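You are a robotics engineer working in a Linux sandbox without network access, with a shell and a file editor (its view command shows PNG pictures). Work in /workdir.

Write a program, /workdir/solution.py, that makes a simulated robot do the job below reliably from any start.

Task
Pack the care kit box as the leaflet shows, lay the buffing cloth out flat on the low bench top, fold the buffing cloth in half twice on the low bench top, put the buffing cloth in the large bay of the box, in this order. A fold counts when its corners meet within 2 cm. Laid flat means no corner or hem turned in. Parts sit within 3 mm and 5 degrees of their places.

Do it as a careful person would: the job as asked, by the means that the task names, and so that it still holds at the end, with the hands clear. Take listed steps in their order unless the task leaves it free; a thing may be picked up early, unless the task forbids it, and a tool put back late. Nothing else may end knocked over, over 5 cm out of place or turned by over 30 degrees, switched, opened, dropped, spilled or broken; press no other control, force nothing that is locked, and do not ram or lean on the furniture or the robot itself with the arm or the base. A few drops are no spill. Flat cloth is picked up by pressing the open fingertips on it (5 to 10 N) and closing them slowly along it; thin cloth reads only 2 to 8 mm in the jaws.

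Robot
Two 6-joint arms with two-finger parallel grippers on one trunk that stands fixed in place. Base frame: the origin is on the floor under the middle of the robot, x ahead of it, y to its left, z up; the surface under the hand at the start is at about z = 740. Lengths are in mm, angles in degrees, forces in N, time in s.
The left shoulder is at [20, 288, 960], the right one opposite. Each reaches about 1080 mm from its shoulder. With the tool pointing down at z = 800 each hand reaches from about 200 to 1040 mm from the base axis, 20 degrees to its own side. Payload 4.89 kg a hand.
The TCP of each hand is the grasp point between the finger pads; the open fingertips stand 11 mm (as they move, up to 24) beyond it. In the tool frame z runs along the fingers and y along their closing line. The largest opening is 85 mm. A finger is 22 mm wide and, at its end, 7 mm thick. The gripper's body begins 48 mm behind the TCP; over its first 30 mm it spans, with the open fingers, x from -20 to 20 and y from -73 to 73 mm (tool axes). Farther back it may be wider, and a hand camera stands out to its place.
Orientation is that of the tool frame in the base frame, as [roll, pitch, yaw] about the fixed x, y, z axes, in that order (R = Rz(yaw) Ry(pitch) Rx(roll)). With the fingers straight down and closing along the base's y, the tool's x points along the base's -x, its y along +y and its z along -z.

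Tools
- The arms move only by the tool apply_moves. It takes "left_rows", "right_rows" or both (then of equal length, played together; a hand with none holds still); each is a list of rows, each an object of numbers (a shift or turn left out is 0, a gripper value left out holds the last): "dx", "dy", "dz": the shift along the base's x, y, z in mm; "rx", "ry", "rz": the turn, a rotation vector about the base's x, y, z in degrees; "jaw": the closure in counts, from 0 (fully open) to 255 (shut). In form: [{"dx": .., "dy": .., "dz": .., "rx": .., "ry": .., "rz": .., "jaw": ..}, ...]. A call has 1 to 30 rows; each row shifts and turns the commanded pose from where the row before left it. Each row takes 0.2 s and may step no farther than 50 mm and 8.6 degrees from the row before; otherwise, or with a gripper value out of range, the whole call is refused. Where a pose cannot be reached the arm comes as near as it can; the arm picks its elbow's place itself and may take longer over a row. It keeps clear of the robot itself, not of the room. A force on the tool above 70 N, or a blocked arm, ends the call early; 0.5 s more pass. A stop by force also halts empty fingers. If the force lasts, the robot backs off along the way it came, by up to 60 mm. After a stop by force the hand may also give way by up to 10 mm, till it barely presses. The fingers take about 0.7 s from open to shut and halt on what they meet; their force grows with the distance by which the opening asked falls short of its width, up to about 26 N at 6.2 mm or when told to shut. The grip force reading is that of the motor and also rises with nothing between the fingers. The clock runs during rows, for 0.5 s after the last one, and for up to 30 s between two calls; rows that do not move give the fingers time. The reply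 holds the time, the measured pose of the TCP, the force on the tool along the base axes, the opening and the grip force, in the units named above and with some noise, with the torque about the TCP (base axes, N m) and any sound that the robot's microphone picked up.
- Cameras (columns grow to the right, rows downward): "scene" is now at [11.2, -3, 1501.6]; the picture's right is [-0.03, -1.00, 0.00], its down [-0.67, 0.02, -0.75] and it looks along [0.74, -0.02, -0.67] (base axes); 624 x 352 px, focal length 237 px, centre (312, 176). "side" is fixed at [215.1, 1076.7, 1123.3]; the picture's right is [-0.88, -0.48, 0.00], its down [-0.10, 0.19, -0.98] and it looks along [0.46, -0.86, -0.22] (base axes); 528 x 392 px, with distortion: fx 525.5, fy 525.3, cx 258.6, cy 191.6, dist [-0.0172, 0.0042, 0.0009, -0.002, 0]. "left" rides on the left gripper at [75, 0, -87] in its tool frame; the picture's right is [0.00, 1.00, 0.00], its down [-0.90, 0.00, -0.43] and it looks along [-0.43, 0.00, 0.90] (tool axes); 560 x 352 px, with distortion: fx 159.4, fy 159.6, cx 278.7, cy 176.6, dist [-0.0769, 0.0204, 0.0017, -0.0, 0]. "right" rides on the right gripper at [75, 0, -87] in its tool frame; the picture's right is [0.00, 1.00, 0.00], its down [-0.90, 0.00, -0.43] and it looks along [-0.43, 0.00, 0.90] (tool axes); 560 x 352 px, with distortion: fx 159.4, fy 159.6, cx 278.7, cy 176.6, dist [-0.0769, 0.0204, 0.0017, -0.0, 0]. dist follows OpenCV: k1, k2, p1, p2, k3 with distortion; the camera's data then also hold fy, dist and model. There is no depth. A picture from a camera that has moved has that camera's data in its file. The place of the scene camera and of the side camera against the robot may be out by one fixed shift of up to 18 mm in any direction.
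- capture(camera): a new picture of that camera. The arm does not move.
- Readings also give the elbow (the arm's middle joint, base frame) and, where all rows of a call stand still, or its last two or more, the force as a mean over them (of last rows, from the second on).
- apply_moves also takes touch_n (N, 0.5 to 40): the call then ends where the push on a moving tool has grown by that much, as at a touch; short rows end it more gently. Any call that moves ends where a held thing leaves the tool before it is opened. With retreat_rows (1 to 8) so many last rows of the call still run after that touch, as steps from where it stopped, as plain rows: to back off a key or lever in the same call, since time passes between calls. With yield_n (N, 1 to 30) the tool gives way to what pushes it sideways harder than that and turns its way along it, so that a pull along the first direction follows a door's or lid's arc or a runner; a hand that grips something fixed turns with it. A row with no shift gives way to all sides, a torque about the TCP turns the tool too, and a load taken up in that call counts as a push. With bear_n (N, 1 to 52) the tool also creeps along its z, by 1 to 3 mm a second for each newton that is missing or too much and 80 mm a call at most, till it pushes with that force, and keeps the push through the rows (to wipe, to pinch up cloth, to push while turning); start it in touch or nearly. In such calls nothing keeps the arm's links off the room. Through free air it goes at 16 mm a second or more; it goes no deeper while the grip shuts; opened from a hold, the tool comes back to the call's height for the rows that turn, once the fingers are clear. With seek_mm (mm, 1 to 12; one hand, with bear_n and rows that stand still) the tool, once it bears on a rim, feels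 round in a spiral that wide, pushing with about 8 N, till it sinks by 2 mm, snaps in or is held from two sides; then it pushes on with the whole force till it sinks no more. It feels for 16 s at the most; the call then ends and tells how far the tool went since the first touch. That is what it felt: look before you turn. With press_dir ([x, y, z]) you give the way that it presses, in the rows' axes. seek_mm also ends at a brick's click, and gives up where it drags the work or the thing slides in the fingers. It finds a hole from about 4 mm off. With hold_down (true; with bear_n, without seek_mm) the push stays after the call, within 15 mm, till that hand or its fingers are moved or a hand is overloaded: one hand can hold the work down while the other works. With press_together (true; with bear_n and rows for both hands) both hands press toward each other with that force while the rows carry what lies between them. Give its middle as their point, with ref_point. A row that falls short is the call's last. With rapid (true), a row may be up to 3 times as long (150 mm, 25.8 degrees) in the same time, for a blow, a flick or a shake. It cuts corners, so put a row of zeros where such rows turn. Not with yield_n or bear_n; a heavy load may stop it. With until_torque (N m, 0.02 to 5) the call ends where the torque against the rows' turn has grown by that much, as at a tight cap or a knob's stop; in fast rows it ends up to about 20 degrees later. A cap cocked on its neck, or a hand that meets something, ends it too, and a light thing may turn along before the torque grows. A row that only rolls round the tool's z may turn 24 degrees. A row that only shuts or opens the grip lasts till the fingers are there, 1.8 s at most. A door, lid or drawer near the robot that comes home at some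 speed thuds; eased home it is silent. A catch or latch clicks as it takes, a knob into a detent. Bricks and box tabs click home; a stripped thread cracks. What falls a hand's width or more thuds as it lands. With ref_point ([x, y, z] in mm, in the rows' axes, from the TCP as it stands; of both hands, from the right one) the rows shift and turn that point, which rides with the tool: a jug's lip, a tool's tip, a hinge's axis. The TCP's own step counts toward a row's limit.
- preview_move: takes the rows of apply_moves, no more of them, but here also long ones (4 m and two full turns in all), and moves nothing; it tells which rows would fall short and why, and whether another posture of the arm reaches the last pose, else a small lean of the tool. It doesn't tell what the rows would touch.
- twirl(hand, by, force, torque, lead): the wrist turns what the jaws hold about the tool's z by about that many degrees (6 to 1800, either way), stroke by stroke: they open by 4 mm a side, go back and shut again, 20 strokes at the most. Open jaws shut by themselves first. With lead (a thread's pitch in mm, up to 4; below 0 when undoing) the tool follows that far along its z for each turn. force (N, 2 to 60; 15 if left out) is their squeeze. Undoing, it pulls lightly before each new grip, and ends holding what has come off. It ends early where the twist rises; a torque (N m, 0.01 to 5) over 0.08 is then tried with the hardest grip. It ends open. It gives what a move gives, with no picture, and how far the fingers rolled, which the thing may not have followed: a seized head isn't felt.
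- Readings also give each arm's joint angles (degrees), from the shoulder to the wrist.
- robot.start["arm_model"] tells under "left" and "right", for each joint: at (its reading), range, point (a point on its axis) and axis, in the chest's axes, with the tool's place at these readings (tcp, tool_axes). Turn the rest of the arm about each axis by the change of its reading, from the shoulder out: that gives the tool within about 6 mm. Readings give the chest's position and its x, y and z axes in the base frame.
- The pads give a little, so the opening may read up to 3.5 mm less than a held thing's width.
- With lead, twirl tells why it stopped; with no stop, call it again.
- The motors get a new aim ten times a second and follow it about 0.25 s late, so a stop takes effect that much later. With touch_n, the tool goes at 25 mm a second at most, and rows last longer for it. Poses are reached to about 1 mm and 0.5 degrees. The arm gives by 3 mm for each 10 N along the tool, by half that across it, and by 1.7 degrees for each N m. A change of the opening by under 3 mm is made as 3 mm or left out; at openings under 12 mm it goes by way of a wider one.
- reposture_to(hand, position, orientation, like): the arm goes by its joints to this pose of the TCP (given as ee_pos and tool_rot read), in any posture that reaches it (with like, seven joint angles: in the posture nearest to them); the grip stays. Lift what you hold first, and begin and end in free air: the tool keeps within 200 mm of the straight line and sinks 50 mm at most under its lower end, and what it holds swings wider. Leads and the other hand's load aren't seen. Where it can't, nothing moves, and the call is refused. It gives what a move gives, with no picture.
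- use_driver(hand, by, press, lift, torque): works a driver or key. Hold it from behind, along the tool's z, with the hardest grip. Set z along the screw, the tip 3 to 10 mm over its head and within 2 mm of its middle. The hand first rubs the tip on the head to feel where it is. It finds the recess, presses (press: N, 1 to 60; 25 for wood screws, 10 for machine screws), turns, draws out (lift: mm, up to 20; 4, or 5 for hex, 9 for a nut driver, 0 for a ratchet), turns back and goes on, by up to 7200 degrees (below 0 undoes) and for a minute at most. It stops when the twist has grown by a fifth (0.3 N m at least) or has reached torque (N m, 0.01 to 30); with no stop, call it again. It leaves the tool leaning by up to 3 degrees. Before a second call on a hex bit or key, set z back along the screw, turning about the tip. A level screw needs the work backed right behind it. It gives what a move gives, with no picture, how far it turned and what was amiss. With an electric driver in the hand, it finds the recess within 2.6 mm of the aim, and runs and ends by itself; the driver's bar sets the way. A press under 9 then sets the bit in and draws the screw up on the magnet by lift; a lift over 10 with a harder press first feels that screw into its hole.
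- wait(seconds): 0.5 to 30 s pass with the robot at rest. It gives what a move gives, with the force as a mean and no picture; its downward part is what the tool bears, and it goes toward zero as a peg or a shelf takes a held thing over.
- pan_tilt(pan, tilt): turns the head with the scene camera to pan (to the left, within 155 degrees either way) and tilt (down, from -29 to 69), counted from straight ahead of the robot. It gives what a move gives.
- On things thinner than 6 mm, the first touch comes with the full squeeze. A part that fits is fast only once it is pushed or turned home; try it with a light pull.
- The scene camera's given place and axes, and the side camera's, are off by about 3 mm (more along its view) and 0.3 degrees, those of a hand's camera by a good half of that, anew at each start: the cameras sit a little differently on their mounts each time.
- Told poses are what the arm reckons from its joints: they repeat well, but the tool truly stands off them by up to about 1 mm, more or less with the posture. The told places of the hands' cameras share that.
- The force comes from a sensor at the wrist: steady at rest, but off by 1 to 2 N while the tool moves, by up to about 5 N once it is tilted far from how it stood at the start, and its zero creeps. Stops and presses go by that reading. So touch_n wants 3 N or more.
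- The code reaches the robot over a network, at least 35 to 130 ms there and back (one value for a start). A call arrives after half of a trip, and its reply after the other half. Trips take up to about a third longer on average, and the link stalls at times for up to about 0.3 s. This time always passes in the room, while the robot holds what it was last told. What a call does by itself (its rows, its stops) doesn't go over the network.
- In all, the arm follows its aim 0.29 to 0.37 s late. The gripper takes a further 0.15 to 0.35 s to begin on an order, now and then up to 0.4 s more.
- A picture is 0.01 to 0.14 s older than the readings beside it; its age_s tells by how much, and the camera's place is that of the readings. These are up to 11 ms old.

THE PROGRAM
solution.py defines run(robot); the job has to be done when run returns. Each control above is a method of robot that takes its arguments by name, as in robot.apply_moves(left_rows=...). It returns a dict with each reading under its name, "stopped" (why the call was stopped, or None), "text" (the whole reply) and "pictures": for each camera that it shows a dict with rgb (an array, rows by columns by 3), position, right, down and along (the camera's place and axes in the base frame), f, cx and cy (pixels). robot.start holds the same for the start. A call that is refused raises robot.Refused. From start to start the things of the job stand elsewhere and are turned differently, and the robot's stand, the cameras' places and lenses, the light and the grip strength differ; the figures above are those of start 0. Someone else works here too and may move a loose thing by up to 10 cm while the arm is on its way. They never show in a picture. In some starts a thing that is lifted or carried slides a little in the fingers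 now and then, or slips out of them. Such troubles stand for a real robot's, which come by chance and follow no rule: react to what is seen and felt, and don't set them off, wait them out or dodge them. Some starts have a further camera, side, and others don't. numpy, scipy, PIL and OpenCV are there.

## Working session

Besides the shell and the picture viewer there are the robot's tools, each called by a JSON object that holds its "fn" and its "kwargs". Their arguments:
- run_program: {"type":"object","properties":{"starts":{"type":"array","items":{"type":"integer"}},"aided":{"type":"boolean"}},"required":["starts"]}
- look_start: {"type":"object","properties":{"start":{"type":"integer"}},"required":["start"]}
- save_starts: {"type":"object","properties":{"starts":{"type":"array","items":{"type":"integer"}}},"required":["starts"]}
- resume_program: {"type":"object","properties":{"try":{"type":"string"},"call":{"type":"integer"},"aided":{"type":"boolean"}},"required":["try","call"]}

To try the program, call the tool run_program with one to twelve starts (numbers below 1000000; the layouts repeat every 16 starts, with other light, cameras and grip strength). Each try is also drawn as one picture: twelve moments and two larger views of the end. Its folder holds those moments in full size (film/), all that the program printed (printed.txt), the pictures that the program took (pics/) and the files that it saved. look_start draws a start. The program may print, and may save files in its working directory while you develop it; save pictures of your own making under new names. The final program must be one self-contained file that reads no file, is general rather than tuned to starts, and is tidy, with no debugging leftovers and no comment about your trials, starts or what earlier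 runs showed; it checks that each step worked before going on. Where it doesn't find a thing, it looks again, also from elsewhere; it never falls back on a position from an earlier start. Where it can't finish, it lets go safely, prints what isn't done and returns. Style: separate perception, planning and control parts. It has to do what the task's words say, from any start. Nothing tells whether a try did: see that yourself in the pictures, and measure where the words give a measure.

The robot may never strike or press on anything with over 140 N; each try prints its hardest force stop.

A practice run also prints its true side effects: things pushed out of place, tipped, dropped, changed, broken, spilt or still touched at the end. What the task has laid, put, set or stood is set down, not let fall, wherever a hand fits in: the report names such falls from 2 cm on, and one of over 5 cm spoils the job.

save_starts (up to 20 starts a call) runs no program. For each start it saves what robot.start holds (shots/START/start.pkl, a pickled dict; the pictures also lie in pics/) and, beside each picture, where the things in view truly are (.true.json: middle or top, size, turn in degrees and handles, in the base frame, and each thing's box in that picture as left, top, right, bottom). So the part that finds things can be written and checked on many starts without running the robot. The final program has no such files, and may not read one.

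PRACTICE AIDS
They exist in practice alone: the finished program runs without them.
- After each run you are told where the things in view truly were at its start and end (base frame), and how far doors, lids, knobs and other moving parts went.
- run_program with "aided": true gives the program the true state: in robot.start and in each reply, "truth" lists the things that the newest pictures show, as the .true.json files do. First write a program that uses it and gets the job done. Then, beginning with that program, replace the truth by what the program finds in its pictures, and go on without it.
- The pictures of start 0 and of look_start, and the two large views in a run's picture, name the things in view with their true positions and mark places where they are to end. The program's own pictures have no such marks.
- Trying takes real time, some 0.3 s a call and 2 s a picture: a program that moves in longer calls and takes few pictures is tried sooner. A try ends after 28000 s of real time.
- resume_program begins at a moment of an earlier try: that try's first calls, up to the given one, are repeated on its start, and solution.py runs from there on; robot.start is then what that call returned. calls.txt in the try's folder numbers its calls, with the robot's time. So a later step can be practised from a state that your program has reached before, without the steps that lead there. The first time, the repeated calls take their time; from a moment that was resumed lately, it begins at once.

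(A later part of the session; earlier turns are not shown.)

{"fn": "run_program", "kwargs": {"starts": [3,13,2,9], "aided": true}}

```text
start 3: the program ran to its end; ended at 610 s after 370 calls; force stops 0; side effects: care oil on the floor; picture: runs/028_start3/film.png
truly, at the start (base frame, mm): care kit box middle [863.0, 101.0, 756.0], turned 163.0 degrees; box divider middle [657.0, -458.0, 765.0], turned -90.0 degrees; well rack middle [741.0, -392.0, 767.0], turned -86.0 degrees; board oil bottle middle [827.0, -380.0, 794.0], turned 50.0 degrees; beeswax tin middle [830.0, -444.0, 769.0], turned -6.0 degrees; wax applicator middle [909.0, -534.0, 776.0], turned 166.0 degrees; sanding cork middle [746.0, -596.0, 753.0], turned 180.0 degrees; buffing cloth middle [849.0, -192.0, 758.0], its own corners [[732.0, -212.0, 741.0], [841.0, -217.0, 741.0], [972.0, -114.0, 741.0], [828.0, -244.0, 773.0]], 20% lying open; low bench top top [1010.0, -150.0, 740.0], turned -90.0 degrees; large bay of the box top [872.0, 130.0, 746.0], turned 163.0 degrees; care kit job board middle [782.0, -458.0, 750.0], turned -90.0 degrees
truly, at the end (base frame, mm): care kit box middle [768.0, 88.0, 756.0], turned 90.0 degrees; box divider middle [701.0, 89.0, 759.0], turned -90.0 degrees; well rack middle [668.0, 88.0, 764.0], turned 90.0 degrees; board oil bottle middle [359.0, 99.0, 18.0], turned 43.0 degrees; beeswax tin middle [830.0, -444.0, 769.0], turned -6.0 degrees; wax applicator middle [909.0, -534.0, 776.0], turned 166.0 degrees; sanding cork middle [746.0, -596.0, 753.0], turned 180.0 degrees; buffing cloth middle [849.0, -192.0, 758.0], its own corners [[732.0, -212.0, 741.0], [841.0, -217.0, 741.0], [972.0, -114.0, 741.0], [828.0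, -244.0, 773.0]], 20% lying open; low bench top top [1010.0, -150.0, 740.0], turned -90.0 degrees; large bay of the box top [799.0, 88.0, 746.0], turned 90.0 degrees; care kit job board middle [782.0, -458.0, 750.0], turned -90.0 degrees; care kit leaflet middle [1202.0, -118.0, 873.0], turned -71.0 degrees
Not done: the bottle is not in its place (the bottle wasn't found)

start 13: the program ran to its end; ended at 686 s after 395 calls; force stops 0; side effects: care oil on the floor; picture: runs/028_start13/film.png
truly, at the start (base frame, mm): care kit box middle [825.0, 147.0, 756.0], turned 6.0 degrees; box divider middle [671.0, -482.0, 765.0], turned -94.0 degrees; well rack middle [741.0, -488.0, 767.0], turned -94.0 degrees; board oil bottle middle [860.0, -502.0, 794.0], turned 54.0 degrees; beeswax tin middle [822.0, -598.0, 769.0], turned 63.0 degrees; wax applicator middle [1019.0, -467.0, 754.0], turned 85.0 degrees; sanding cork middle [939.0, -582.0, 776.0], turned 91.0 degrees; buffing cloth middle [911.0, -183.0, 758.0], its own corners [[794.0, -202.0, 743.0], [893.0, -187.0, 741.0], [1000.0, -85.0, 741.0], [877.0, -232.0, 770.0]], 20% lying open; low bench top top [1010.0, -150.0, 740.0], turned -90.0 degrees; large bay of the box top [828.0, 117.0, 746.0], turned 6.0 degrees; care kit job board middle [796.0, -492.0, 750.0], turned -94.0 degrees
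truly, at the end (base frame, mm): care kit box middle [774.0, 89.0, 756.0], turned 90.0 degrees; box divider middle [706.0, 89.0, 759.0], turned -90.0 degrees; well rack middle [675.0, 89.0, 764.0], turned 90.0 degrees; board oil bottle middle [556.0, -110.0, 45.0], turned 19.0 degrees; beeswax tin middle [822.0, -598.0, 769.0], turned 63.0 degrees; wax applicator middle [1019.0, -467.0, 754.0], turned 85.0 degrees; sanding cork middle [940.0, -582.0, 776.0], turned 91.0 degrees; buffing cloth middle [911.0, -183.0, 758.0], its own corners [[794.0, -202.0, 743.0], [893.0, -187.0, 741.0], [1000.0, -85.0, 741.0], [877.0, -232.0, 770.0]], 20% lying open; low bench top top [1010.0, -150.0, 740.0], turned -90.0 degrees; large bay of the box top [805.0, 89.0, 746.0], turned 90.0 degrees; care kit job board middle [796.0, -492.0, 750.0], turned -94.0 degrees; care kit leaflet middle [1200.0, -226.0, 873.0], turned -106.0 degrees
Not done: the bottle is not in its place (the bottle wasn't found)

start 2: the program ran to its end; ended at 57 s after 35 calls; force stops 0; side effects: care box on the floor; picture: runs/028_start2/film.png
truly, at the start (base frame, mm): care kit box middle [787.0, 272.0, 756.0], turned 15.0 degrees; box divider middle [630.0, -441.0, 749.0], turned 107.0 degrees; well rack middle [733.0, -365.0, 766.0], turned -91.0 degrees; board oil bottle middle [887.0, -659.0, 757.0], turned 2.0 degrees; beeswax tin middle [915.0, -533.0, 769.0], turned -25.0 degrees; wax applicator middle [898.0, -411.0, 776.0], turned -57.0 degrees; sanding cork middle [818.0, -551.0, 776.0], turned 16.0 degrees; buffing cloth middle [825.0, -179.0, 758.0], its own corners [[716.0, -192.0, 741.0], [812.0, -205.0, 741.0], [925.0, -95.0, 741.0], [829.0, -255.0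, 741.0]], 26% lying open; low bench top top [1010.0, -150.0, 740.0], turned -90.0 degrees; large bay of the box top [795.0, 242.0, 746.0], turned 15.0 degrees; care kit job board middle [805.0, -485.0, 750.0], turned -90.0 degrees
truly, at the end (base frame, mm): care kit box middle [511.0, 141.0, 104.0], turned -163.0 degrees; box divider middle [630.0, -441.0, 749.0], turned 107.0 degrees; well rack middle [733.0, -365.0, 766.0], turned -91.0 degrees; board oil bottle middle [887.0, -659.0, 757.0], turned 2.0 degrees; beeswax tin middle [915.0, -533.0, 769.0], turned -25.0 degrees; wax applicator middle [898.0, -411.0, 776.0], turned -57.0 degrees; sanding cork middle [818.0, -551.0, 776.0], turned 16.0 degrees; buffing cloth middle [825.0, -179.0, 758.0], its own corners [[716.0, -192.0, 741.0], [812.0, -205.0, 741.0], [925.0, -95.0, 741.0], [829.0, -255.0, 741.0]], 26% lying open; low bench top top [1010.0, -150.0, 740.0], turned -90.0 degrees; large bay of the box top [521.0, 172.0, 104.0], turned -163.0 degrees; mdf backing board middle [1130.0, 400.0, 749.0], turned -90.0 degrees; care kit job board middle [805.0, -485.0, 750.0], turned -90.0 degrees
Not done: the box wasn't found

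start 9: the program ran to its end; ended at 1015 s after 758 calls; force stops 0; side effects: none; picture: runs/028_start9/film.png
truly, at the start (base frame, mm): care kit box middle [859.0, 89.0, 756.0], turned 78.0 degrees; box divider middle [697.0, -520.0, 762.0], turned 94.0 degrees; well rack middle [742.0, -487.0, 767.0], turned -86.0 degrees; board oil bottle middle [847.0, -562.0, 794.0], turned 124.0 degrees; beeswax tin middle [821.0, -384.0, 769.0], turned 179.0 degrees; wax applicator middle [941.0, -464.0, 776.0], turned 96.0 degrees; sanding cork middle [801.0, -493.0, 776.0], turned -146.0 degrees; buffing cloth middle [892.0, -192.0, 759.0], its own corners [[771.0, -202.0, 745.0], [868.0, -191.0, 740.0], [1018.0, -101.0, 741.0], [854.0, -232.0, 778.0]], 21% lying open; low bench top top [1010.0, -150.0, 740.0], turned -90.0 degrees; large bay of the box top [889.0, 82.0, 746.0], turned 78.0 degrees; care kit job board middle [797.0, -484.0, 750.0], turned -86.0 degrees
truly, at the end (base frame, mm): care kit box middle [704.0, 88.0, 756.0], turned 90.0 degrees; box divider middle [637.0, 87.0, 759.0], turned 90.0 degrees; well rack middle [606.0, 87.0, 764.0], turned 90.0 degrees; board oil bottle middle [661.0, -110.0, 785.0], turned 135.0 degrees; beeswax tin middle [821.0, -384.0, 769.0], turned 179.0 degrees; wax applicator middle [941.0, -464.0, 776.0], turned 96.0 degrees; sanding cork middle [801.0, -493.0, 776.0], turned -146.0 degrees; buffing cloth middle [892.0, -192.0, 759.0], its own corners [[771.0, -202.0, 745.0], [868.0, -191.0, 740.0], [1018.0, -101.0, 741.0], [854.0, -232.0, 778.0]], 21% lying open; low bench top top [1010.0, -150.0, 740.0], turned -90.0 degrees; large bay of the box top [735.0, 88.0, 746.0], turned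 90.0 degrees; care kit job board middle [797.0, -483.0, 750.0], turned -86.0 degrees
truly, parts that move: cnc router emergency stop slides from 0 (shut) to 8 (open) mm: 0 at the start, 0 to 0 on the way, 0 at the end
Not done: the bottle is not in its place (a hand was stopped on its way)
```

```bash
cd /workdir && cut -c1-190 runs/028_start2/log.txt | head -60; grep -h calibrate runs/028_start*/log.txt
```

```text
   . 1 1.8 r[469.7 -539.7 979.9] o85.3/0 F[-0.8 0.1 0.3]  
   . 2 3.7 l[854.5 130.0 992.5] o85.3/0 F[-0.2 0.5 -0.3]  
   view 3 left [780 130 1079]
   . 4 5.5 l[815.3 -0.3 992.4] o85.3/0 F[0.3 0.9 0.1]  
   view 5 left [741 -0 1079]
refit_box True sup 0.95/460 [786.6 272.3 752.8] yaw 14.67 tilt 0.1 TRUE [787 272 756] y15 t0 (0.2s)
   . 6 10.0 l[823.6 157.8 881.1] o85.3/0 F[-0.1 0.1 0.4]  
   view 7 left [786 223 967]
   . 8 12.2 l[859.8 253.0 879.6] o85.3/0 F[0.3 -0.1 -0.3]  
   view 9 left [788 272 966]
   . 10 13.6 l[858.8 313.4 880.0] o85.3/0 F[0.2 0.2 0.3]  
   view 11 left [787 332 966]
   . 12 17.1 l[805.9 343.8 880.3] o85.3/0 F[0.2 0.3 0.1]  
   view 13 left [787 272 966]
refit_box True sup 0.99/311 [786.8 272.5 753.4] yaw 14.79 tilt 0.0 TRUE [787 272 756] y15 t0 (0.2s)
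refit_box True sup 0.99/584 [787.4 272.5 752.8] yaw 14.85 tilt 0.0 TRUE [787 272 756] y15 t0 (0.3s)
calibrate left True [0.2 -0.2 0.5][-0.13 0.03 -0.10] front 451.19823792342186 (1.6s)
   . 14 20.0 l[824.9 337.6 930.2] o85.3/0 F[0.3 0.3 -0.2]  
   view 15 left [788 273 1016]
refit_box True sup 0.99/171 [787.3 272.2 752.6] yaw 14.83 tilt 0.0 TRUE [787 272 756] y15 t0 (0.1s)
   . 16 24.6 l[690.1 247.8 839.7] o36.5/0 F[0.2 0.5 0.0]  
   . 17 25.8 l[691.4 246.5 797.4] o36.5/0 F[0.1 0.4 0.7]  
   . 18 27.7 l[691.6 247.0 773.0] o36.5/0 F[-0.1 0.3 0.6] {'touch_n': 8} 
   . 19 29.4 l[691.5 246.9 773.1] o8.9/31 F[-0.1 0.2 0.6]  
   . 20 35.9 l[610.5 -9.9 775.8] o8.9/31 F[0.4 0.9 -2.1]  
   . 21 36.8 l[610.5 -9.8 775.8] o8.9/30 F[0.4 0.2 -2.4]  
   . 22 38.5 l[610.2 -9.8 776.2] o36.7/0 F[-0.1 0.4 -0.2]  
   . 23 39.9 l[611.0 -9.0 846.0] o36.7/0 F[0.2 0.2 0.1]  
   . 24 41.6 l[686.5 89.8 929.9] o85.3/0 F[0.0 0.3 0.1]  
   view 25 left [611 90 1015]
refit_box False sup 0.04/6  TRUE [511 141 104] y-163 t90 (0.1s)
   . 26 44.1 l[854.8 129.2 992.5] o85.3/0 F[-0.1 0.3 0.1]  
   view 27 left [781 130 1078]
   . 28 45.9 l[814.9 -0.2 993.2] o85.3/0 F[0.2 0.6 0.4]  
   view 29 left [740 0 1078]
refit_box False sup 0.14/54  TRUE [511 141 104] y-163 t90 (0.2s)
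   . 30 49.3 l[815.2 300.7 993.2] o85.3/0 F[-0.4 -0.2 -0.3]  
   view 31 left [741 300 1079]
refit_box False sup 0.12/76  TRUE [511 141 104] y-163 t90 (0.3s)
   . 32 53.2 l[897.4 194.8 993.0] o85.3/0 F[0.0 0.8 0.4]  
   view 33 left [860 130 1078]
refit_box False sup 0.12/88  TRUE [511 141 104] y-163 t90 (0.3s)
!! slide_box FAILED the box wasn't found
   . 34 55.8 l[897.4 194.9 993.0] o85.3/0 F[0.2 0.7 0.4]  
   . 35 56.9 r[469.8 -539.9 979.8] o85.3/0 F[-0.5 -1.1 -0.4]  
calibrate left True [1.0 1.4 1.4][0.04 0.11 0.17] front 614.2182841431171 (1.6s)
calibrate right True [-0.2 1.0 0.9][0.05 0.17 0.02] front 475.6236274365708 (1.6s)
calibrate left True [0.2 -0.2 0.5][-0.13 0.03 -0.10] front 451.19823792342186 (1.6s)
calibrate left True [-1.0 0.5 1.2][-0.19 0.18 -0.04] front 609.0424874324372 (1.8s)
calibrate right True [2.5 0.6 0.4][-0.15 -0.03 -0.18] front 457.03953686632906 (1.7s)
calibrate left True [-0.6 -0.5 0.7][-0.15 -0.01 0.01] front 545.0419796154819 (1.7s)
calibrate right True [2.1 1.7 1.1][0.11 0.14 -0.18] front 580.558894028806 (1.7s)
```

```bash
cd /workdir && grep -v '^   ' runs/028_start3/log.txt | cut -c1-220 | head -120
```

```text
refit_box True sup 0.95/369 [859.9 100.3 752.8] yaw -17.19 tilt 0.0 TRUE [863 101 756] y163 t0 (0.2s)
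refit_box True sup 0.94/251 [860.4 100.7 753.3] yaw -17.19 tilt 0.0 TRUE [863 101 756] y163 t0 (0.2s)
refit_box True sup 0.98/518 [862.1 100.6 752.8] yaw -17.11 tilt 0.0 TRUE [863 101 756] y163 t0 (0.3s)
calibrate left True [-1.0 0.5 1.2][-0.19 0.18 -0.04] front 609.0424874324372 (1.8s)
refit_box True sup 0.99/152 [862.1 100.2 752.3] yaw 162.93 tilt 0.0 TRUE [863 101 756] y163 t0 (0.1s)
refit_box True sup 0.95/193 [768.8 90.9 752.8] yaw 89.36 tilt 0.0 TRUE [770 91 756] y89 t0 (0.1s)
slide_box  (0.4s)
refit_box True sup 0.99/173 [767.7 92.5 755.2] yaw 89.17 tilt 0.0 TRUE [770 91 756] y89 t0 (0.1s)
refit_box True sup 1.00/245 [768.0 90.9 754.6] yaw 89.14 tilt 0.0 TRUE [770 91 756] y89 t0 (0.1s)
refit_box True sup 0.96/486 [770.0 92.4 755.2] yaw 89.27 tilt 0.0 TRUE [770 91 756] y89 t0 (0.3s)
calibrate right True [2.5 0.6 0.4][-0.15 -0.03 -0.18] front 457.03953686632906 (1.7s)
refit_part rack [38, 40, 42, 44, 46] sup 0.57/299 [741.5 -391.1 766.0] yaw -86.13 tilt 0.6 col 1.28 TRUE [741 -392 767] y-86 t0 (2.0s)
refit_part bottle [38, 40, 42, 44, 46] sup 0.85/262 [827.2 -379.1 793.8] yaw 0.00 tilt 1.7 col 0.92 TRUE [827 -380 794] y50 t0 (0.9s)
refit_part tin [38, 40, 42, 44, 46] sup 0.65/202 [830.5 -442.8 767.1] yaw 0.00 tilt 0.6 col 1.74 TRUE [830 -444 769] y-6 t0 (1.7s)
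refit_part divider [38, 40, 42, 44, 46] sup 0.84/196 [657.2 -457.0 764.3] yaw 89.81 tilt 1.0 col 1.40 TRUE [657 -458 765] y-90 t0 (0.8s)
refit_part applicator [38, 40, 42, 44, 46] sup 0.70/57 [909.5 -532.9 775.3] yaw -159.72 tilt 8.9 col 1.37 TRUE [909 -534 776] y166 t0 (0.5s)
refit_part cork [38, 40, 42, 44, 46] sup 0.97/83 [746.1 -594.8 752.2] yaw 89.59 tilt 89.7 col 1.91 TRUE [746 -596 753] y180 t90 (0.5s)
refit_part divider [48, 50] sup 0.93/117 [657.0 -457.4 764.3] yaw 89.75 tilt 0.9 col 0.78 TRUE [657 -458 765] y-90 t0 (0.3s)
locate  (1.2s)
plan_move divider fit tool [656.7 -457.4 783.2] z[0.02 0.00 -1.00] x[-0.00 -1.00 -0.00] open 28 hold [0.0 0.0 18.9] goal [702.0 93.2 758.2] yaw 89.27 tilt 0.0 (0.1s)
take [-0.43 0.00 18.75][0.06 -0.31 0.27] (0.1s)
in_hand [-0.80 0.09 18.82][0.06 -0.34 0.17] sup 1.00/18 (0.0s)
refit_box True sup 1.00/135 [769.8 92.3 755.5] yaw 89.29 tilt 0.0 TRUE [770 91 756] y89 t0 (0.1s)
sight_seat [701.8 93.1 758.5] yaw 89.29 tilt 0.0 (0.1s)
in_hand [-1.07 0.56 18.86][0.08 -0.36 0.23] sup 1.00/18 (0.0s)
refit_box True sup 1.00/118 [769.7 92.5 755.5] yaw 89.29 tilt 0.0 TRUE [770 91 756] y89 t0 (0.1s)
sight_seat [701.7 93.3 758.5] yaw 89.29 tilt 0.0 (0.1s)
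lower True off [0.03 -0.55 0.22] (0.0s)
fit_in True (0.3s)
is_seated divider True [702.0 93.3 756.5] yaw 89.41 tilt 0.8 TRUE [702 91 759] y-91 t0 (0.0s)
pack divider DONE t=122 (1.8s)
refit_part rack [72, 74] sup 0.52/139 [741.0 -391.2 766.0] yaw -86.15 tilt 0.4 col 1.28 TRUE [741 -392 767] y-86 t0 (1.2s)
locate  (2.7s)
plan_move rack fit tool [740.8 -391.2 790.4] z[0.01 0.00 -1.00] x[-0.07 1.00 0.00] open 65 hold [0.0 0.0 24.4] goal [670.7 93.7 763.5] yaw 89.29 tilt 0.0 (0.1s)
take [-0.40 0.00 24.13][0.17 -0.40 0.15] (0.2s)
in_hand [-2.15 0.53 23.65][0.25 -0.69 0.10] sup 0.94/74 (0.1s)
refit_box True sup 0.99/82 [770.1 92.6 755.2] yaw 89.22 tilt 0.0 TRUE [770 91 756] y89 t0 (0.1s)
sight_seat [671.1 93.9 763.2] yaw 89.22 tilt 0.0 (0.2s)
in_hand [-1.98 0.48 23.60][0.28 -0.69 0.08] sup 0.95/74 (0.1s)
refit_box True sup 1.00/67 [768.4 92.7 756.5] yaw 89.32 tilt 0.0 TRUE [770 91 756] y89 t0 (0.1s)
sight_seat [669.4 93.9 764.5] yaw 89.32 tilt 0.0 (0.2s)
lower False off [-0.16 0.03 25.26] (0.0s)
in_hand [-1.98 0.51 23.68][0.30 -0.78 0.05] sup 0.95/74 (0.1s)
refit_box True sup 1.00/71 [769.8 92.6 755.6] yaw 89.28 tilt 0.0 TRUE [770 91 756] y89 t0 (0.1s)
sight_seat [670.9 93.9 763.6] yaw 89.28 tilt 0.0 (0.2s)
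lower False off [-0.08 1.18 26.63] (0.0s)
in_hand [-1.89 0.57 23.50][0.33 -0.87 0.08] sup 0.95/75 (0.1s)
refit_box True sup 1.00/69 [771.7 92.2 754.9] yaw 89.28 tilt 0.0 TRUE [770 91 756] y89 t0 (0.1s)
sight_seat [672.7 93.4 762.9] yaw 89.28 tilt 0.0 (0.2s)
lower False off [0.18 -0.37 27.11] (0.0s)
in_hand [-2.07 0.60 23.75][0.35 -0.86 0.06] sup 0.95/75 (0.1s)
refit_box True sup 1.00/67 [772.4 92.2 754.0] yaw 89.30 tilt 0.0 TRUE [770 91 756] y89 t0 (0.1s)
sight_seat [673.4 93.4 762.0] yaw 89.30 tilt 0.0 (0.2s)
lower False off [-0.10 0.14 27.64] (0.0s)
in_hand [-1.92 0.18 23.77][0.33 -0.85 0.03] sup 0.96/75 (0.1s)
refit_box True sup 1.00/67 [770.9 92.2 754.9] yaw 89.20 tilt 0.0 TRUE [770 91 756] y89 t0 (0.1s)
sight_seat [671.9 93.6 762.9] yaw 89.20 tilt 0.0 (0.2s)
lower True off [0.10 -0.20 8.21] (0.0s)
fit_in True (1.4s)
is_seated rack True [671.9 92.8 763.8] yaw 89.19 tilt 0.7 TRUE [672 92 764] y89 t0 (0.0s)
pack rack DONE t=192 (4.4s)
refit_part bottle [124, 126] sup 0.71/129 [826.9 -378.9 793.2] yaw 0.00 tilt 0.7 col 1.24 TRUE [827 -380 794] y50 t0 (0.6s)
locate  (1.3s)
plan_move bottle fit tool [826.7 -378.9 810.9] z[0.01 -0.00 -1.00] x[-0.77 -0.64 -0.01] open 56 hold [0.0 0.0 17.7] goal [671.2 24.6 797.5] yaw 89.19 tilt 0.7 (0.5s)
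take [-0.22 0.00 18.12][-0.23 -0.10 40.00] (0.2s)
in_hand [-0.25 -0.26 18.23][-0.34 -0.29 40.00] sup 0.79/48 (0.1s)
refit_box True sup 0.94/146 [769.6 92.2 755.5] yaw 89.27 tilt 0.0 TRUE [770 91 756] y89 t0 (0.1s)
sight_seat [671.5 24.8 797.5] yaw 89.60 tilt 0.7 (0.2s)
in_hand [-0.59 -0.34 18.12][-0.43 -0.41 40.00] sup 0.83/45 (0.1s)
refit_box True sup 0.93/135 [769.6 92.3 755.7] yaw 89.20 tilt 0.0 TRUE [770 91 756] y89 t0 (0.1s)
sight_seat [671.3 22.9 797.2] yaw 89.43 tilt 0.6 (0.2s)
lower False off [-1.07 2.34 15.24] (0.0s)
in_hand [-0.65 -0.32 18.00][-0.49 -0.47 40.00] sup 0.85/50 (0.1s)
refit_box True sup 0.91/132 [769.4 92.2 756.0] yaw 89.20 tilt 0.0 TRUE [770 91 756] y89 t0 (0.1s)
sight_seat [670.4 22.6 797.4] yaw 89.36 tilt 0.6 (0.2s)
lower False off [-0.26 1.77 14.80] (0.0s)
in_hand [-0.46 -0.39 17.97][-0.56 -0.57 40.00] sup 0.83/45 (0.1s)
refit_box True sup 0.93/136 [769.4 92.3 755.7] yaw 89.17 tilt 0.0 TRUE [770 91 756] y89 t0 (0.1s)
sight_seat [670.1 22.6 797.1] yaw 89.33 tilt 0.6 (0.2s)
lower False off [-1.50 1.50 15.27] (0.0s)
in_hand [-0.39 -0.59 17.93][-0.66 -0.71 40.00] sup 0.81/44 (0.1s)
refit_box True sup 0.91/132 [769.1 91.8 755.9] yaw 89.17 tilt 0.0 TRUE [770 91 756] y89 t0 (0.1s)
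sight_seat [668.9 22.1 797.3] yaw 89.16 tilt 0.6 (0.2s)
lower False off [0.67 1.83 15.06] (0.0s)
in_hand [-0.26 -0.35 17.90][-0.72 -0.80 40.00] sup 0.84/46 (0.1s)
refit_box True sup 0.92/134 [769.2 91.8 755.7] yaw 89.17 tilt 0.0 TRUE [770 91 756] y89 t0 (0.1s)
sight_seat [669.4 22.2 796.8] yaw 89.29 tilt 0.6 (0.2s)
lower False off [-0.89 -1.92 15.55] (0.0s)
fit_in False (1.5s)
in_hand [0.06 0.50 18.24][-0.50 -0.33 40.00] sup 0.79/49 (0.1s)
set_down  (0.1s)
refit_part bottle [190, 192] sup 0.75/3 NO [431.7 -12.4 801.5] yaw -19.94 tilt 165.0 TRUE [359 99 18] y43 t90 (0.2s)
refit_part bottle [194, 196, 198, 200, 202] sup 0.04/1 NO [931.6 -501.0 802.0] yaw -6.56 tilt 145.8 TRUE [359 99 18] y43 t90 (0.4s)
refit_part tin [194, 196, 198, 200, 202] sup 0.77/250 [829.3 -443.5 768.5] yaw 0.00 tilt 0.7 col 1.83 TRUE [830 -444 769] y-6 t0 (1.8s)
refit_part applicator [194, 196, 198, 200, 202] sup 0.84/71 [909.3 -533.1 776.5] yaw 0.00 tilt 0.6 col 1.26 TRUE [909 -534 776] y166 t0 (0.6s)
refit_part cork [194, 196, 198, 200, 202] sup 0.85/212 [745.7 -595.3 751.4] yaw -90.30 tilt 88.9 col 1.57 TRUE [746 -596 753] y180 t90 (0.8s)
refit_part bottle [194, 196, 198, 200, 202, 204, 206, 208, 210, 212] sup 0.24/52 NO [979.2 -187.7 789.1] yaw -50.05 tilt 166.3 TRUE [359 99 18] y43 t90 (1.1s)
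!! locate FAILED the bottle wasn't found
refit_part bottle [216, 218, 220, 222, 224] sup 0.27/12 NO [921.5 -503.9 804.3] yaw 17.19 tilt 158.3 TRUE [359 99 18] y43 t90 (0.4s)
refit_part tin [216, 218, 220, 222, 224] sup 0.77/241 [829.7 -443.9 768.0] yaw -0.00 tilt 0.8 col 1.84 TRUE [830 -444 769] y-6 t0 (1.8s)
refit_part applicator [216, 218, 220, 222, 224] sup 0.78/65 [909.4 -533.5 776.4] yaw 0.00 tilt 1.2 col 1.25 TRUE [909 -534 776] y166 t0 (0.5s)
refit_part cork [216, 218, 220, 222, 224] sup 0.82/199 [745.7 -595.5 752.0] yaw -90.53 tilt 89.7 col 1.54 TRUE [746 -596 753] y180 t90 (0.8s)
refit_part bottle [216, 218, 220, 222, 224, 226, 228, 230, 232, 234] sup 0.21/41 NO [977.3 -187.5 777.1] yaw -40.94 tilt 62.0 TRUE [359 99 18] y43 t90 (1.0s)
!! locate FAILED the bottle wasn't found
refit_part bottle [238, 240, 242, 244, 246] sup 0.16/4 NO [930.0 -506.4 803.5] yaw 3.36 tilt 146.8 TRUE [359 99 18] y43 t90 (0.4s)
refit_part tin [238, 240, 242, 244, 246] sup 0.75/243 [829.6 -443.5 767.8] yaw 0.00 tilt 0.4 col 1.81 TRUE [830 -444 769] y-6 t0 (1.7s)
refit_part applicator [238, 240, 242, 244, 246] sup 0.90/78 [909.3 -533.2 776.1] yaw 0.00 tilt 2.2 col 1.28 TRUE [909 -534 776] y166 t0 (0.5s)
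refit_part cork [238, 240, 242, 244, 246] sup 0.80/196 [745.8 -595.2 751.8] yaw -90.48 tilt 89.7 col 1.53 TRUE [746 -596 753] y180 t90 (0.8s)
refit_part bottle [238, 240, 242, 244, 246, 248, 250, 252, 254, 256] sup 0.20/46 NO [971.6 -204.4 797.4] yaw -48.05 tilt 169.6 TRUE [359 99 18] y43 t90 (1.1s)
!! locate FAILED the bottle wasn't found
refit_part bottle [260, 262, 264, 266, 268] sup 0.29/15 NO [924.3 -501.7 804.0] yaw -29.97 tilt 157.8 TRUE [359 99 18] y43 t90 (0.4s)
refit_part tin [260, 262, 264, 266, 268] sup 0.74/235 [829.6 -443.6 768.1] yaw 0.00 tilt 0.6 col 1.82 TRUE [830 -444 769] y-6 t0 (1.7s)
refit_part applicator [260, 262, 264, 266, 268] sup 0.85/71 [909.0 -533.5 776.3] yaw 0.00 tilt 3.0 col 1.24 TRUE [909 -534 776] y166 t0 (0.5s)
refit_part cork [260, 262, 264, 266, 268] sup 0.80/195 [745.4 -595.1 751.5] yaw 90.07 tilt 89.7 col 1.54 TRUE [746 -596 753] y180 t90 (0.8s)
refit_part bottle [260, 262, 264, 266, 268, 270, 272, 274, 276, 278] sup 0.17/37 NO [975.7 -176.3 771.5] yaw -73.79 tilt 69.3 TRUE [359 99 18] y43 t90 (1.1s)
!! locate FAILED the bottle wasn't found
refit_part bottle [282, 284, 286, 288, 290] sup 0.37/32 NO [916.0 -506.4 803.6] yaw 1.84 tilt 29.3 TRUE [359 99 18] y43 t90 (0.4s)
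refit_part tin [282, 284, 286, 288, 290] sup 0.75/241 [829.8 -443.6 768.1] yaw -0.00 tilt 0.6 col 1.85 TRUE [830 -444 769] y-6 t0 (1.7s)
refit_part applicator [282, 284, 286, 288, 290] sup 0.87/71 [909.4 -533.0 776.3] yaw -0.00 tilt 1.4 col 1.24 TRUE [909 -534 776] y166 t0 (0.5s)
refit_part cork [282, 284, 286, 288, 290] sup 0.82/200 [745.7 -595.0 751.8] yaw -89.86 tilt 89.5 col 1.54 TRUE [746 -596 753] y180 t90 (0.8s)
```

```bash
cd /workdir && awk '/plan_move divider/,/fit_in False/' runs/028_start3/log.txt | cut -c1-230 | grep -v -e '^refit_box' -e view | head -130
```

```text
plan_move divider fit tool [656.7 -457.4 783.2] z[0.02 0.00 -1.00] x[-0.00 -1.00 -0.00] open 28 hold [0.0 0.0 18.9] goal [702.0 93.2 758.2] yaw 89.27 tilt 0.0 (0.1s)
   . 51 97.1 r[656.6 -458.1 879.8] o29.7/0 F[-0.2 0.4 0.3]  
   . 52 98.2 r[655.6 -456.7 848.5] o29.7/0 F[0.6 0.4 -0.2]  
   . 54 99.5 r[657.2 -457.6 813.4] o29.7/0 F[0.7 0.1 0.0]  
   . 55 101.7 r[656.3 -457.7 782.9] o29.7/0 F[0.4 -0.5 -0.1] {'touch_n': 6} 
   . 56 103.2 r[656.4 -457.6 783.1] o7.9/35 F[0.5 -0.0 0.2]  
take [-0.43 0.00 18.75][0.06 -0.31 0.27] (0.1s)
   . 57 104.4 r[656.2 -457.5 797.2] o7.9/35 F[-0.1 0.3 -1.6]  
   . 58 108.9 r[702.9 93.3 825.9] o7.9/35 F[0.6 -0.7 -0.3]  
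in_hand [-0.80 0.09 18.82][0.06 -0.34 0.17] sup 1.00/18 (0.0s)
sight_seat [701.8 93.1 758.5] yaw 89.29 tilt 0.0 (0.1s)
   . 60 110.5 r[702.0 91.8 808.2] o7.9/35 F[-0.5 0.0 -1.2]  
in_hand [-1.07 0.56 18.86][0.08 -0.36 0.23] sup 1.00/18 (0.0s)
sight_seat [701.7 93.3 758.5] yaw 89.29 tilt 0.0 (0.1s)
   . 62 111.9 r[702.3 92.9 806.2] o7.9/35 F[-0.6 -0.5 -0.5]  
   . 63 113.0 r[702.2 92.0 805.8] o7.9/35 F[-0.3 -0.7 -0.4]  
   . 64 114.2 r[702.3 92.1 807.0] o7.9/34 F[-0.3 -0.3 -0.7]  
   . 65 115.3 r[702.4 92.7 806.5] o7.9/35 F[0.0 -0.5 -0.2]  
   . 66 117.0 r[702.3 91.9 797.1] o7.9/35 F[-0.5 -0.4 0.3] {'touch_n': 3} 
   . 67 118.8 r[702.3 91.8 777.6] o7.9/35 F[-0.3 0.1 -0.2] {'touch_n': 10} 
lower True off [0.03 -0.55 0.22] (0.0s)
   . 68 120.3 r[702.3 91.9 777.6] o20.1/0 F[-0.3 0.1 0.1]  
   . 69 121.8 r[702.5 92.3 880.3] o20.1/0 F[0.9 -0.2 -0.1]  
fit_in True (0.3s)
is_seated divider True [702.0 93.3 756.5] yaw 89.41 tilt 0.8 TRUE [702 91 759] y-91 t0 (0.0s)
pack divider DONE t=122 (1.8s)
   . 71 124.9 r[671.3 -320.9 879.7] o84.8/0 F[-0.2 0.2 -0.3]  
   . 73 126.8 r[810.9 -311.1 880.4] o84.8/0 F[0.1 -0.1 -0.7]  
refit_part rack [72, 74] sup 0.52/139 [741.0 -391.2 766.0] yaw -86.15 tilt 0.4 col 1.28 TRUE [741 -392 767] y-86 t0 (1.2s)
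locate  (2.7s)
plan_move rack fit tool [740.8 -391.2 790.4] z[0.01 0.00 -1.00] x[-0.07 1.00 0.00] open 65 hold [0.0 0.0 24.4] goal [670.7 93.7 763.5] yaw 89.29 tilt 0.0 (0.1s)
   . 75 135.2 r[739.7 -391.1 880.3] o66.0/0 F[0.2 0.5 -0.7]  
   . 76 136.3 r[740.8 -392.0 855.1] o66.0/0 F[0.4 -0.5 -0.4]  
   . 78 137.8 r[740.8 -391.4 821.1] o66.0/0 F[0.3 0.2 -0.4]  
   . 79 139.9 r[740.9 -391.2 790.1] o66.0/0 F[-0.5 -0.3 0.1] {'touch_n': 6} 
   . 80 142.3 r[741.1 -391.1 790.2] o52.1/34 F[-0.2 0.3 -0.0]  
take [-0.40 0.00 24.13][0.17 -0.40 0.15] (0.2s)
   . 81 143.4 r[741.2 -391.1 805.3] o52.1/35 F[-0.1 0.3 -1.9]  
   . 82 149.8 r[670.2 92.8 835.6] o52.1/35 F[0.4 -0.6 -2.2]  
in_hand [-2.15 0.53 23.65][0.25 -0.69 0.10] sup 0.94/74 (0.1s)
sight_seat [671.1 93.9 763.2] yaw 89.22 tilt 0.0 (0.2s)
   . 84 151.5 r[671.9 91.9 817.6] o52.1/35 F[0.4 0.2 -2.2]  
in_hand [-1.98 0.48 23.60][0.28 -0.69 0.08] sup 0.95/74 (0.1s)
sight_seat [669.4 93.9 764.5] yaw 89.32 tilt 0.0 (0.2s)
   . 86 152.9 r[669.6 92.1 817.5] o52.1/35 F[0.3 -0.6 -2.7]  
   . 87 154.0 r[670.8 92.9 816.9] o52.1/34 F[0.1 -0.3 -2.3]  
   . 88 155.2 r[669.8 91.9 817.4] o52.1/35 F[0.3 0.1 -2.0]  
   . 89 156.3 r[669.7 91.8 816.7] o52.1/34 F[0.3 -0.1 -2.1]  
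   . 90 157.6 r[669.8 92.2 813.4] o52.1/35 F[0.6 -0.5 -1.4] T[0.11 0.15 0.01] {'touch_n': 3} stopped in row 3 (right hand): the force on the tool changed by as muc
lower False off [-0.16 0.03 25.26] (0.0s)
   . 91 158.8 r[669.9 92.2 819.0] o52.1/34 F[0.4 -0.3 -2.4]  
in_hand [-1.98 0.51 23.68][0.30 -0.78 0.05] sup 0.95/74 (0.1s)
sight_seat [670.9 93.9 763.6] yaw 89.28 tilt 0.0 (0.2s)
   . 93 160.2 r[671.9 92.1 816.1] o52.1/35 F[0.1 -0.3 -1.6]  
   . 94 161.3 r[671.1 92.2 817.0] o52.1/34 F[0.3 0.2 -1.7]  
   . 95 162.5 r[672.2 91.9 816.1] o52.1/35 F[0.2 0.1 -1.1]  
   . 96 163.6 r[671.1 92.0 816.7] o52.1/35 F[0.8 -0.2 -2.6]  
   . 97 165.1 r[671.4 93.4 813.9] o52.1/34 F[0.0 -0.4 -0.7] T[0.09 -0.04 -0.03] {'touch_n': 3} stopped in row 4 (right hand): the force on the tool changed by as muc
lower False off [-0.08 1.18 26.63] (0.0s)
   . 98 166.2 r[671.2 92.6 817.4] o52.1/35 F[0.5 -0.5 -2.8]  
in_hand [-1.89 0.57 23.50][0.33 -0.87 0.08] sup 0.95/75 (0.1s)
sight_seat [672.7 93.4 762.9] yaw 89.28 tilt 0.0 (0.2s)
   . 100 167.6 r[673.3 92.4 816.0] o52.1/35 F[0.4 0.3 -2.4]  
   . 101 168.8 r[673.4 91.3 815.0] o52.1/34 F[-0.1 0.0 -2.0]  
   . 102 169.9 r[673.3 92.2 815.3] o52.1/35 F[0.3 0.2 -1.8]  
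   . 103 171.0 r[673.4 92.2 815.4] o52.1/34 F[0.3 0.6 -2.0]  
   . 104 172.3 r[673.6 91.5 813.5] o52.1/34 F[0.2 0.1 1.2] T[0.08 0.04 -0.01] {'touch_n': 3} stopped in row 3 (right hand): the force on the tool changed by as muc
lower False off [0.18 -0.37 27.11] (0.0s)
   . 105 173.5 r[673.8 91.3 816.7] o52.1/35 F[-0.5 -0.1 -2.6]  
in_hand [-2.07 0.60 23.75][0.35 -0.86 0.06] sup 0.95/75 (0.1s)
sight_seat [673.4 93.4 762.0] yaw 89.30 tilt 0.0 (0.2s)
   . 107 174.9 r[673.6 92.6 815.3] o52.1/34 F[0.1 0.3 -2.2]  
   . 108 176.1 r[674.3 91.4 814.6] o52.1/35 F[0.0 -0.2 -2.5]  
   . 109 177.2 r[674.4 91.3 815.1] o52.1/35 F[-0.4 0.4 -2.1]  
   . 110 178.4 r[673.6 91.3 814.6] o52.1/34 F[-0.1 0.1 -2.0]  
   . 111 179.5 r[674.0 91.8 813.4] o52.1/34 F[-0.2 0.5 -1.3] T[0.00 -0.02 0.01] {'touch_n': 3} stopped in row 3 (right hand): the force on the tool changed by as muc
lower False off [-0.10 0.14 27.64] (0.0s)
   . 112 180.7 r[673.7 91.6 816.9] o52.1/35 F[0.0 -0.4 -2.5]  
in_hand [-1.92 0.18 23.77][0.33 -0.85 0.03] sup 0.96/75 (0.1s)
sight_seat [671.9 93.6 762.9] yaw 89.20 tilt 0.0 (0.2s)
   . 114 182.1 r[672.3 92.6 816.0] o52.1/35 F[0.4 -0.2 -1.9]  
   . 115 183.2 r[672.2 91.6 815.3] o52.1/34 F[0.4 0.2 -1.8]  
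   . 116 184.4 r[672.2 91.6 815.7] o52.1/35 F[0.3 0.0 -1.9]  
   . 117 185.5 r[672.2 92.3 815.9] o52.1/34 F[0.1 -0.1 -2.1]  
   . 118 187.2 r[672.5 91.8 806.5] o52.1/34 F[0.5 -0.2 -2.2] {'touch_n': 3} 
   . 119 188.7 r[672.3 91.8 794.9] o52.1/35 F[0.6 -0.2 -1.4] {'touch_n': 10} 
lower True off [0.10 -0.20 8.21] (0.0s)
   . 120 190.2 r[672.3 91.8 794.9] o63.4/0 F[0.6 0.2 -0.3]  
   . 121 191.7 r[672.1 92.5 879.7] o63.7/0 F[0.2 -0.3 -0.4]  
fit_in True (1.4s)
is_seated rack True [671.9 92.8 763.8] yaw 89.19 tilt 0.7 TRUE [672 92 764] y89 t0 (0.0s)
pack rack DONE t=192 (4.4s)
   . 123 195.3 r[903.1 -309.7 879.4] o85.1/0 F[0.0 0.2 0.2]  
   . 125 197.2 r[901.8 -448.7 880.5] o85.1/0 F[0.3 -0.2 0.2]  
refit_part bottle [124, 126] sup 0.71/129 [826.9 -378.9 793.2] yaw 0.00 tilt 0.7 col 1.24 TRUE [827 -380 794] y50 t0 (0.6s)
locate  (1.3s)
plan_move bottle fit tool [826.7 -378.9 810.9] z[0.01 -0.00 -1.00] x[-0.77 -0.64 -0.01] open 56 hold [0.0 0.0 17.7] goal [671.2 24.6 797.5] yaw 89.19 tilt 0.7 (0.5s)
   . 127 200.9 r[826.5 -378.8 879.5] o56.4/0 F[0.1 0.2 0.1]  
   . 128 202.1 r[826.4 -378.5 876.1] o56.4/0 F[0.6 0.3 0.3]  
   . 130 203.5 r[826.5 -378.4 841.2] o56.4/0 F[0.0 0.0 -0.3]  
   . 131 205.6 r[826.8 -379.3 811.2] o56.4/0 F[0.4 -0.1 0.4] {'touch_n': 6} 
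   . 132 207.4 r[826.8 -379.2 811.3] o35.3/35 F[0.2 -0.2 0.9]  
take [-0.22 0.00 18.12][-0.23 -0.10 40.00] (0.2s)
   . 133 208.5 r[826.3 -379.2 825.3] o35.3/35 F[0.3 -0.1 -1.6]  
   . 134 212.6 r[670.9 25.4 869.1] o35.3/35 F[0.2 0.3 -0.8]  
in_hand [-0.25 -0.26 18.23][-0.34 -0.29 40.00] sup 0.79/48 (0.1s)
sight_seat [671.5 24.8 797.5] yaw 89.60 tilt 0.7 (0.2s)
   . 136 214.3 r[671.8 24.4 851.0] o35.3/35 F[-0.3 -0.2 -0.4]  
in_hand [-0.59 -0.34 18.12][-0.43 -0.41 40.00] sup 0.83/45 (0.1s)
sight_seat [671.3 22.9 797.2] yaw 89.43 tilt 0.6 (0.2s)
   . 138 215.8 r[671.4 22.1 848.1] o35.3/35 F[0.5 0.0 -1.1]  
   . 139 216.9 r[671.4 23.1 847.7] o35.3/34 F[0.1 0.0 -1.2]  
   . 140 218.2 r[671.2 22.2 848.6] o35.3/35 F[-0.5 -0.4 -0.8]  
   . 141 219.3 r[671.2 22.2 848.5] o35.3/35 F[-0.3 -0.2 -0.6]  
   . 142 220.7 r[671.6 23.0 843.8] o35.3/34 F[-0.5 -0.1 1.2] T[0.03 -0.06 0.00] {'touch_n': 3} stopped in row 4 (right hand): the force on the tool changed by as muc
   . 143 226.1 r[670.2 24.8 830.7] o35.3/35 F[-0.0 -0.0 4.8] T[-0.04 -0.01 0.01] {'bear_n': 7, 'seek_mm': 3, 'press_dir': [0, 0, -1]} stopped in row 2 (right hand): it sank and bears again, or is held fro the right tool went since
   . 144 227.3 r[670.3 24.8 830.6] o35.3/35 F[1.0 0.4 2.1] T[0.00 0.10 0.00] {'touch_n': 10} stopped in row 1 (right hand): the force on the tool changed by as muc
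lower False off [-1.07 2.34 15.24] (0.0s)
   . 145 228.7 r[670.2 24.9 849.6] o35.3/35 F[0.7 0.5 -1.8]  
in_hand [-0.65 -0.32 18.00][-0.49 -0.47 40.00] sup 0.85/50 (0.1s)
sight_seat [670.4 22.6 797.4] yaw 89.36 tilt 0.6 (0.2s)
   . 147 230.1 r[670.9 21.8 848.9] o35.3/35 F[1.0 0.2 -1.4]  
   . 148 231.2 r[669.7 22.2 848.4] o35.3/35 F[0.4 0.8 -1.5]  
   . 149 232.4 r[670.9 21.9 848.1] o35.3/34 F[-0.5 0.4 -1.2]  
   . 150 233.5 r[671.0 23.1 848.9] o35.3/34 F[0.2 -0.2 -1.7]  
   . 151 235.0 r[670.9 21.9 843.9] o35.3/35 F[0.2 0.6 0.8] T[-0.09 0.06 -0.01] {'touch_n': 3} stopped in row 4 (right hand): the force on the tool changed by as muc
   . 152 239.7 r[669.5 23.9 830.4] o35.3/35 F[0.2 0.4 4.5] T[-0.01 0.01 0.01] {'bear_n': 7, 'seek_mm': 3, 'press_dir': [0, 0, -1]} stopped in row 2 (right hand): it sank and bears again, or is held fro the right tool went since th
   . 153 240.9 r[670.2 23.9 830.2] o35.3/35 F[0.2 0.1 1.3] T[0.03 0.00 -0.01] {'touch_n': 10} stopped in row 1 (right hand): the force on the tool changed by as muc
lower False off [-0.26 1.77 14.80] (0.0s)
   . 154 242.5 r[669.6 23.6 850.0] o35.3/35 F[0.7 0.0 -1.4]  
```

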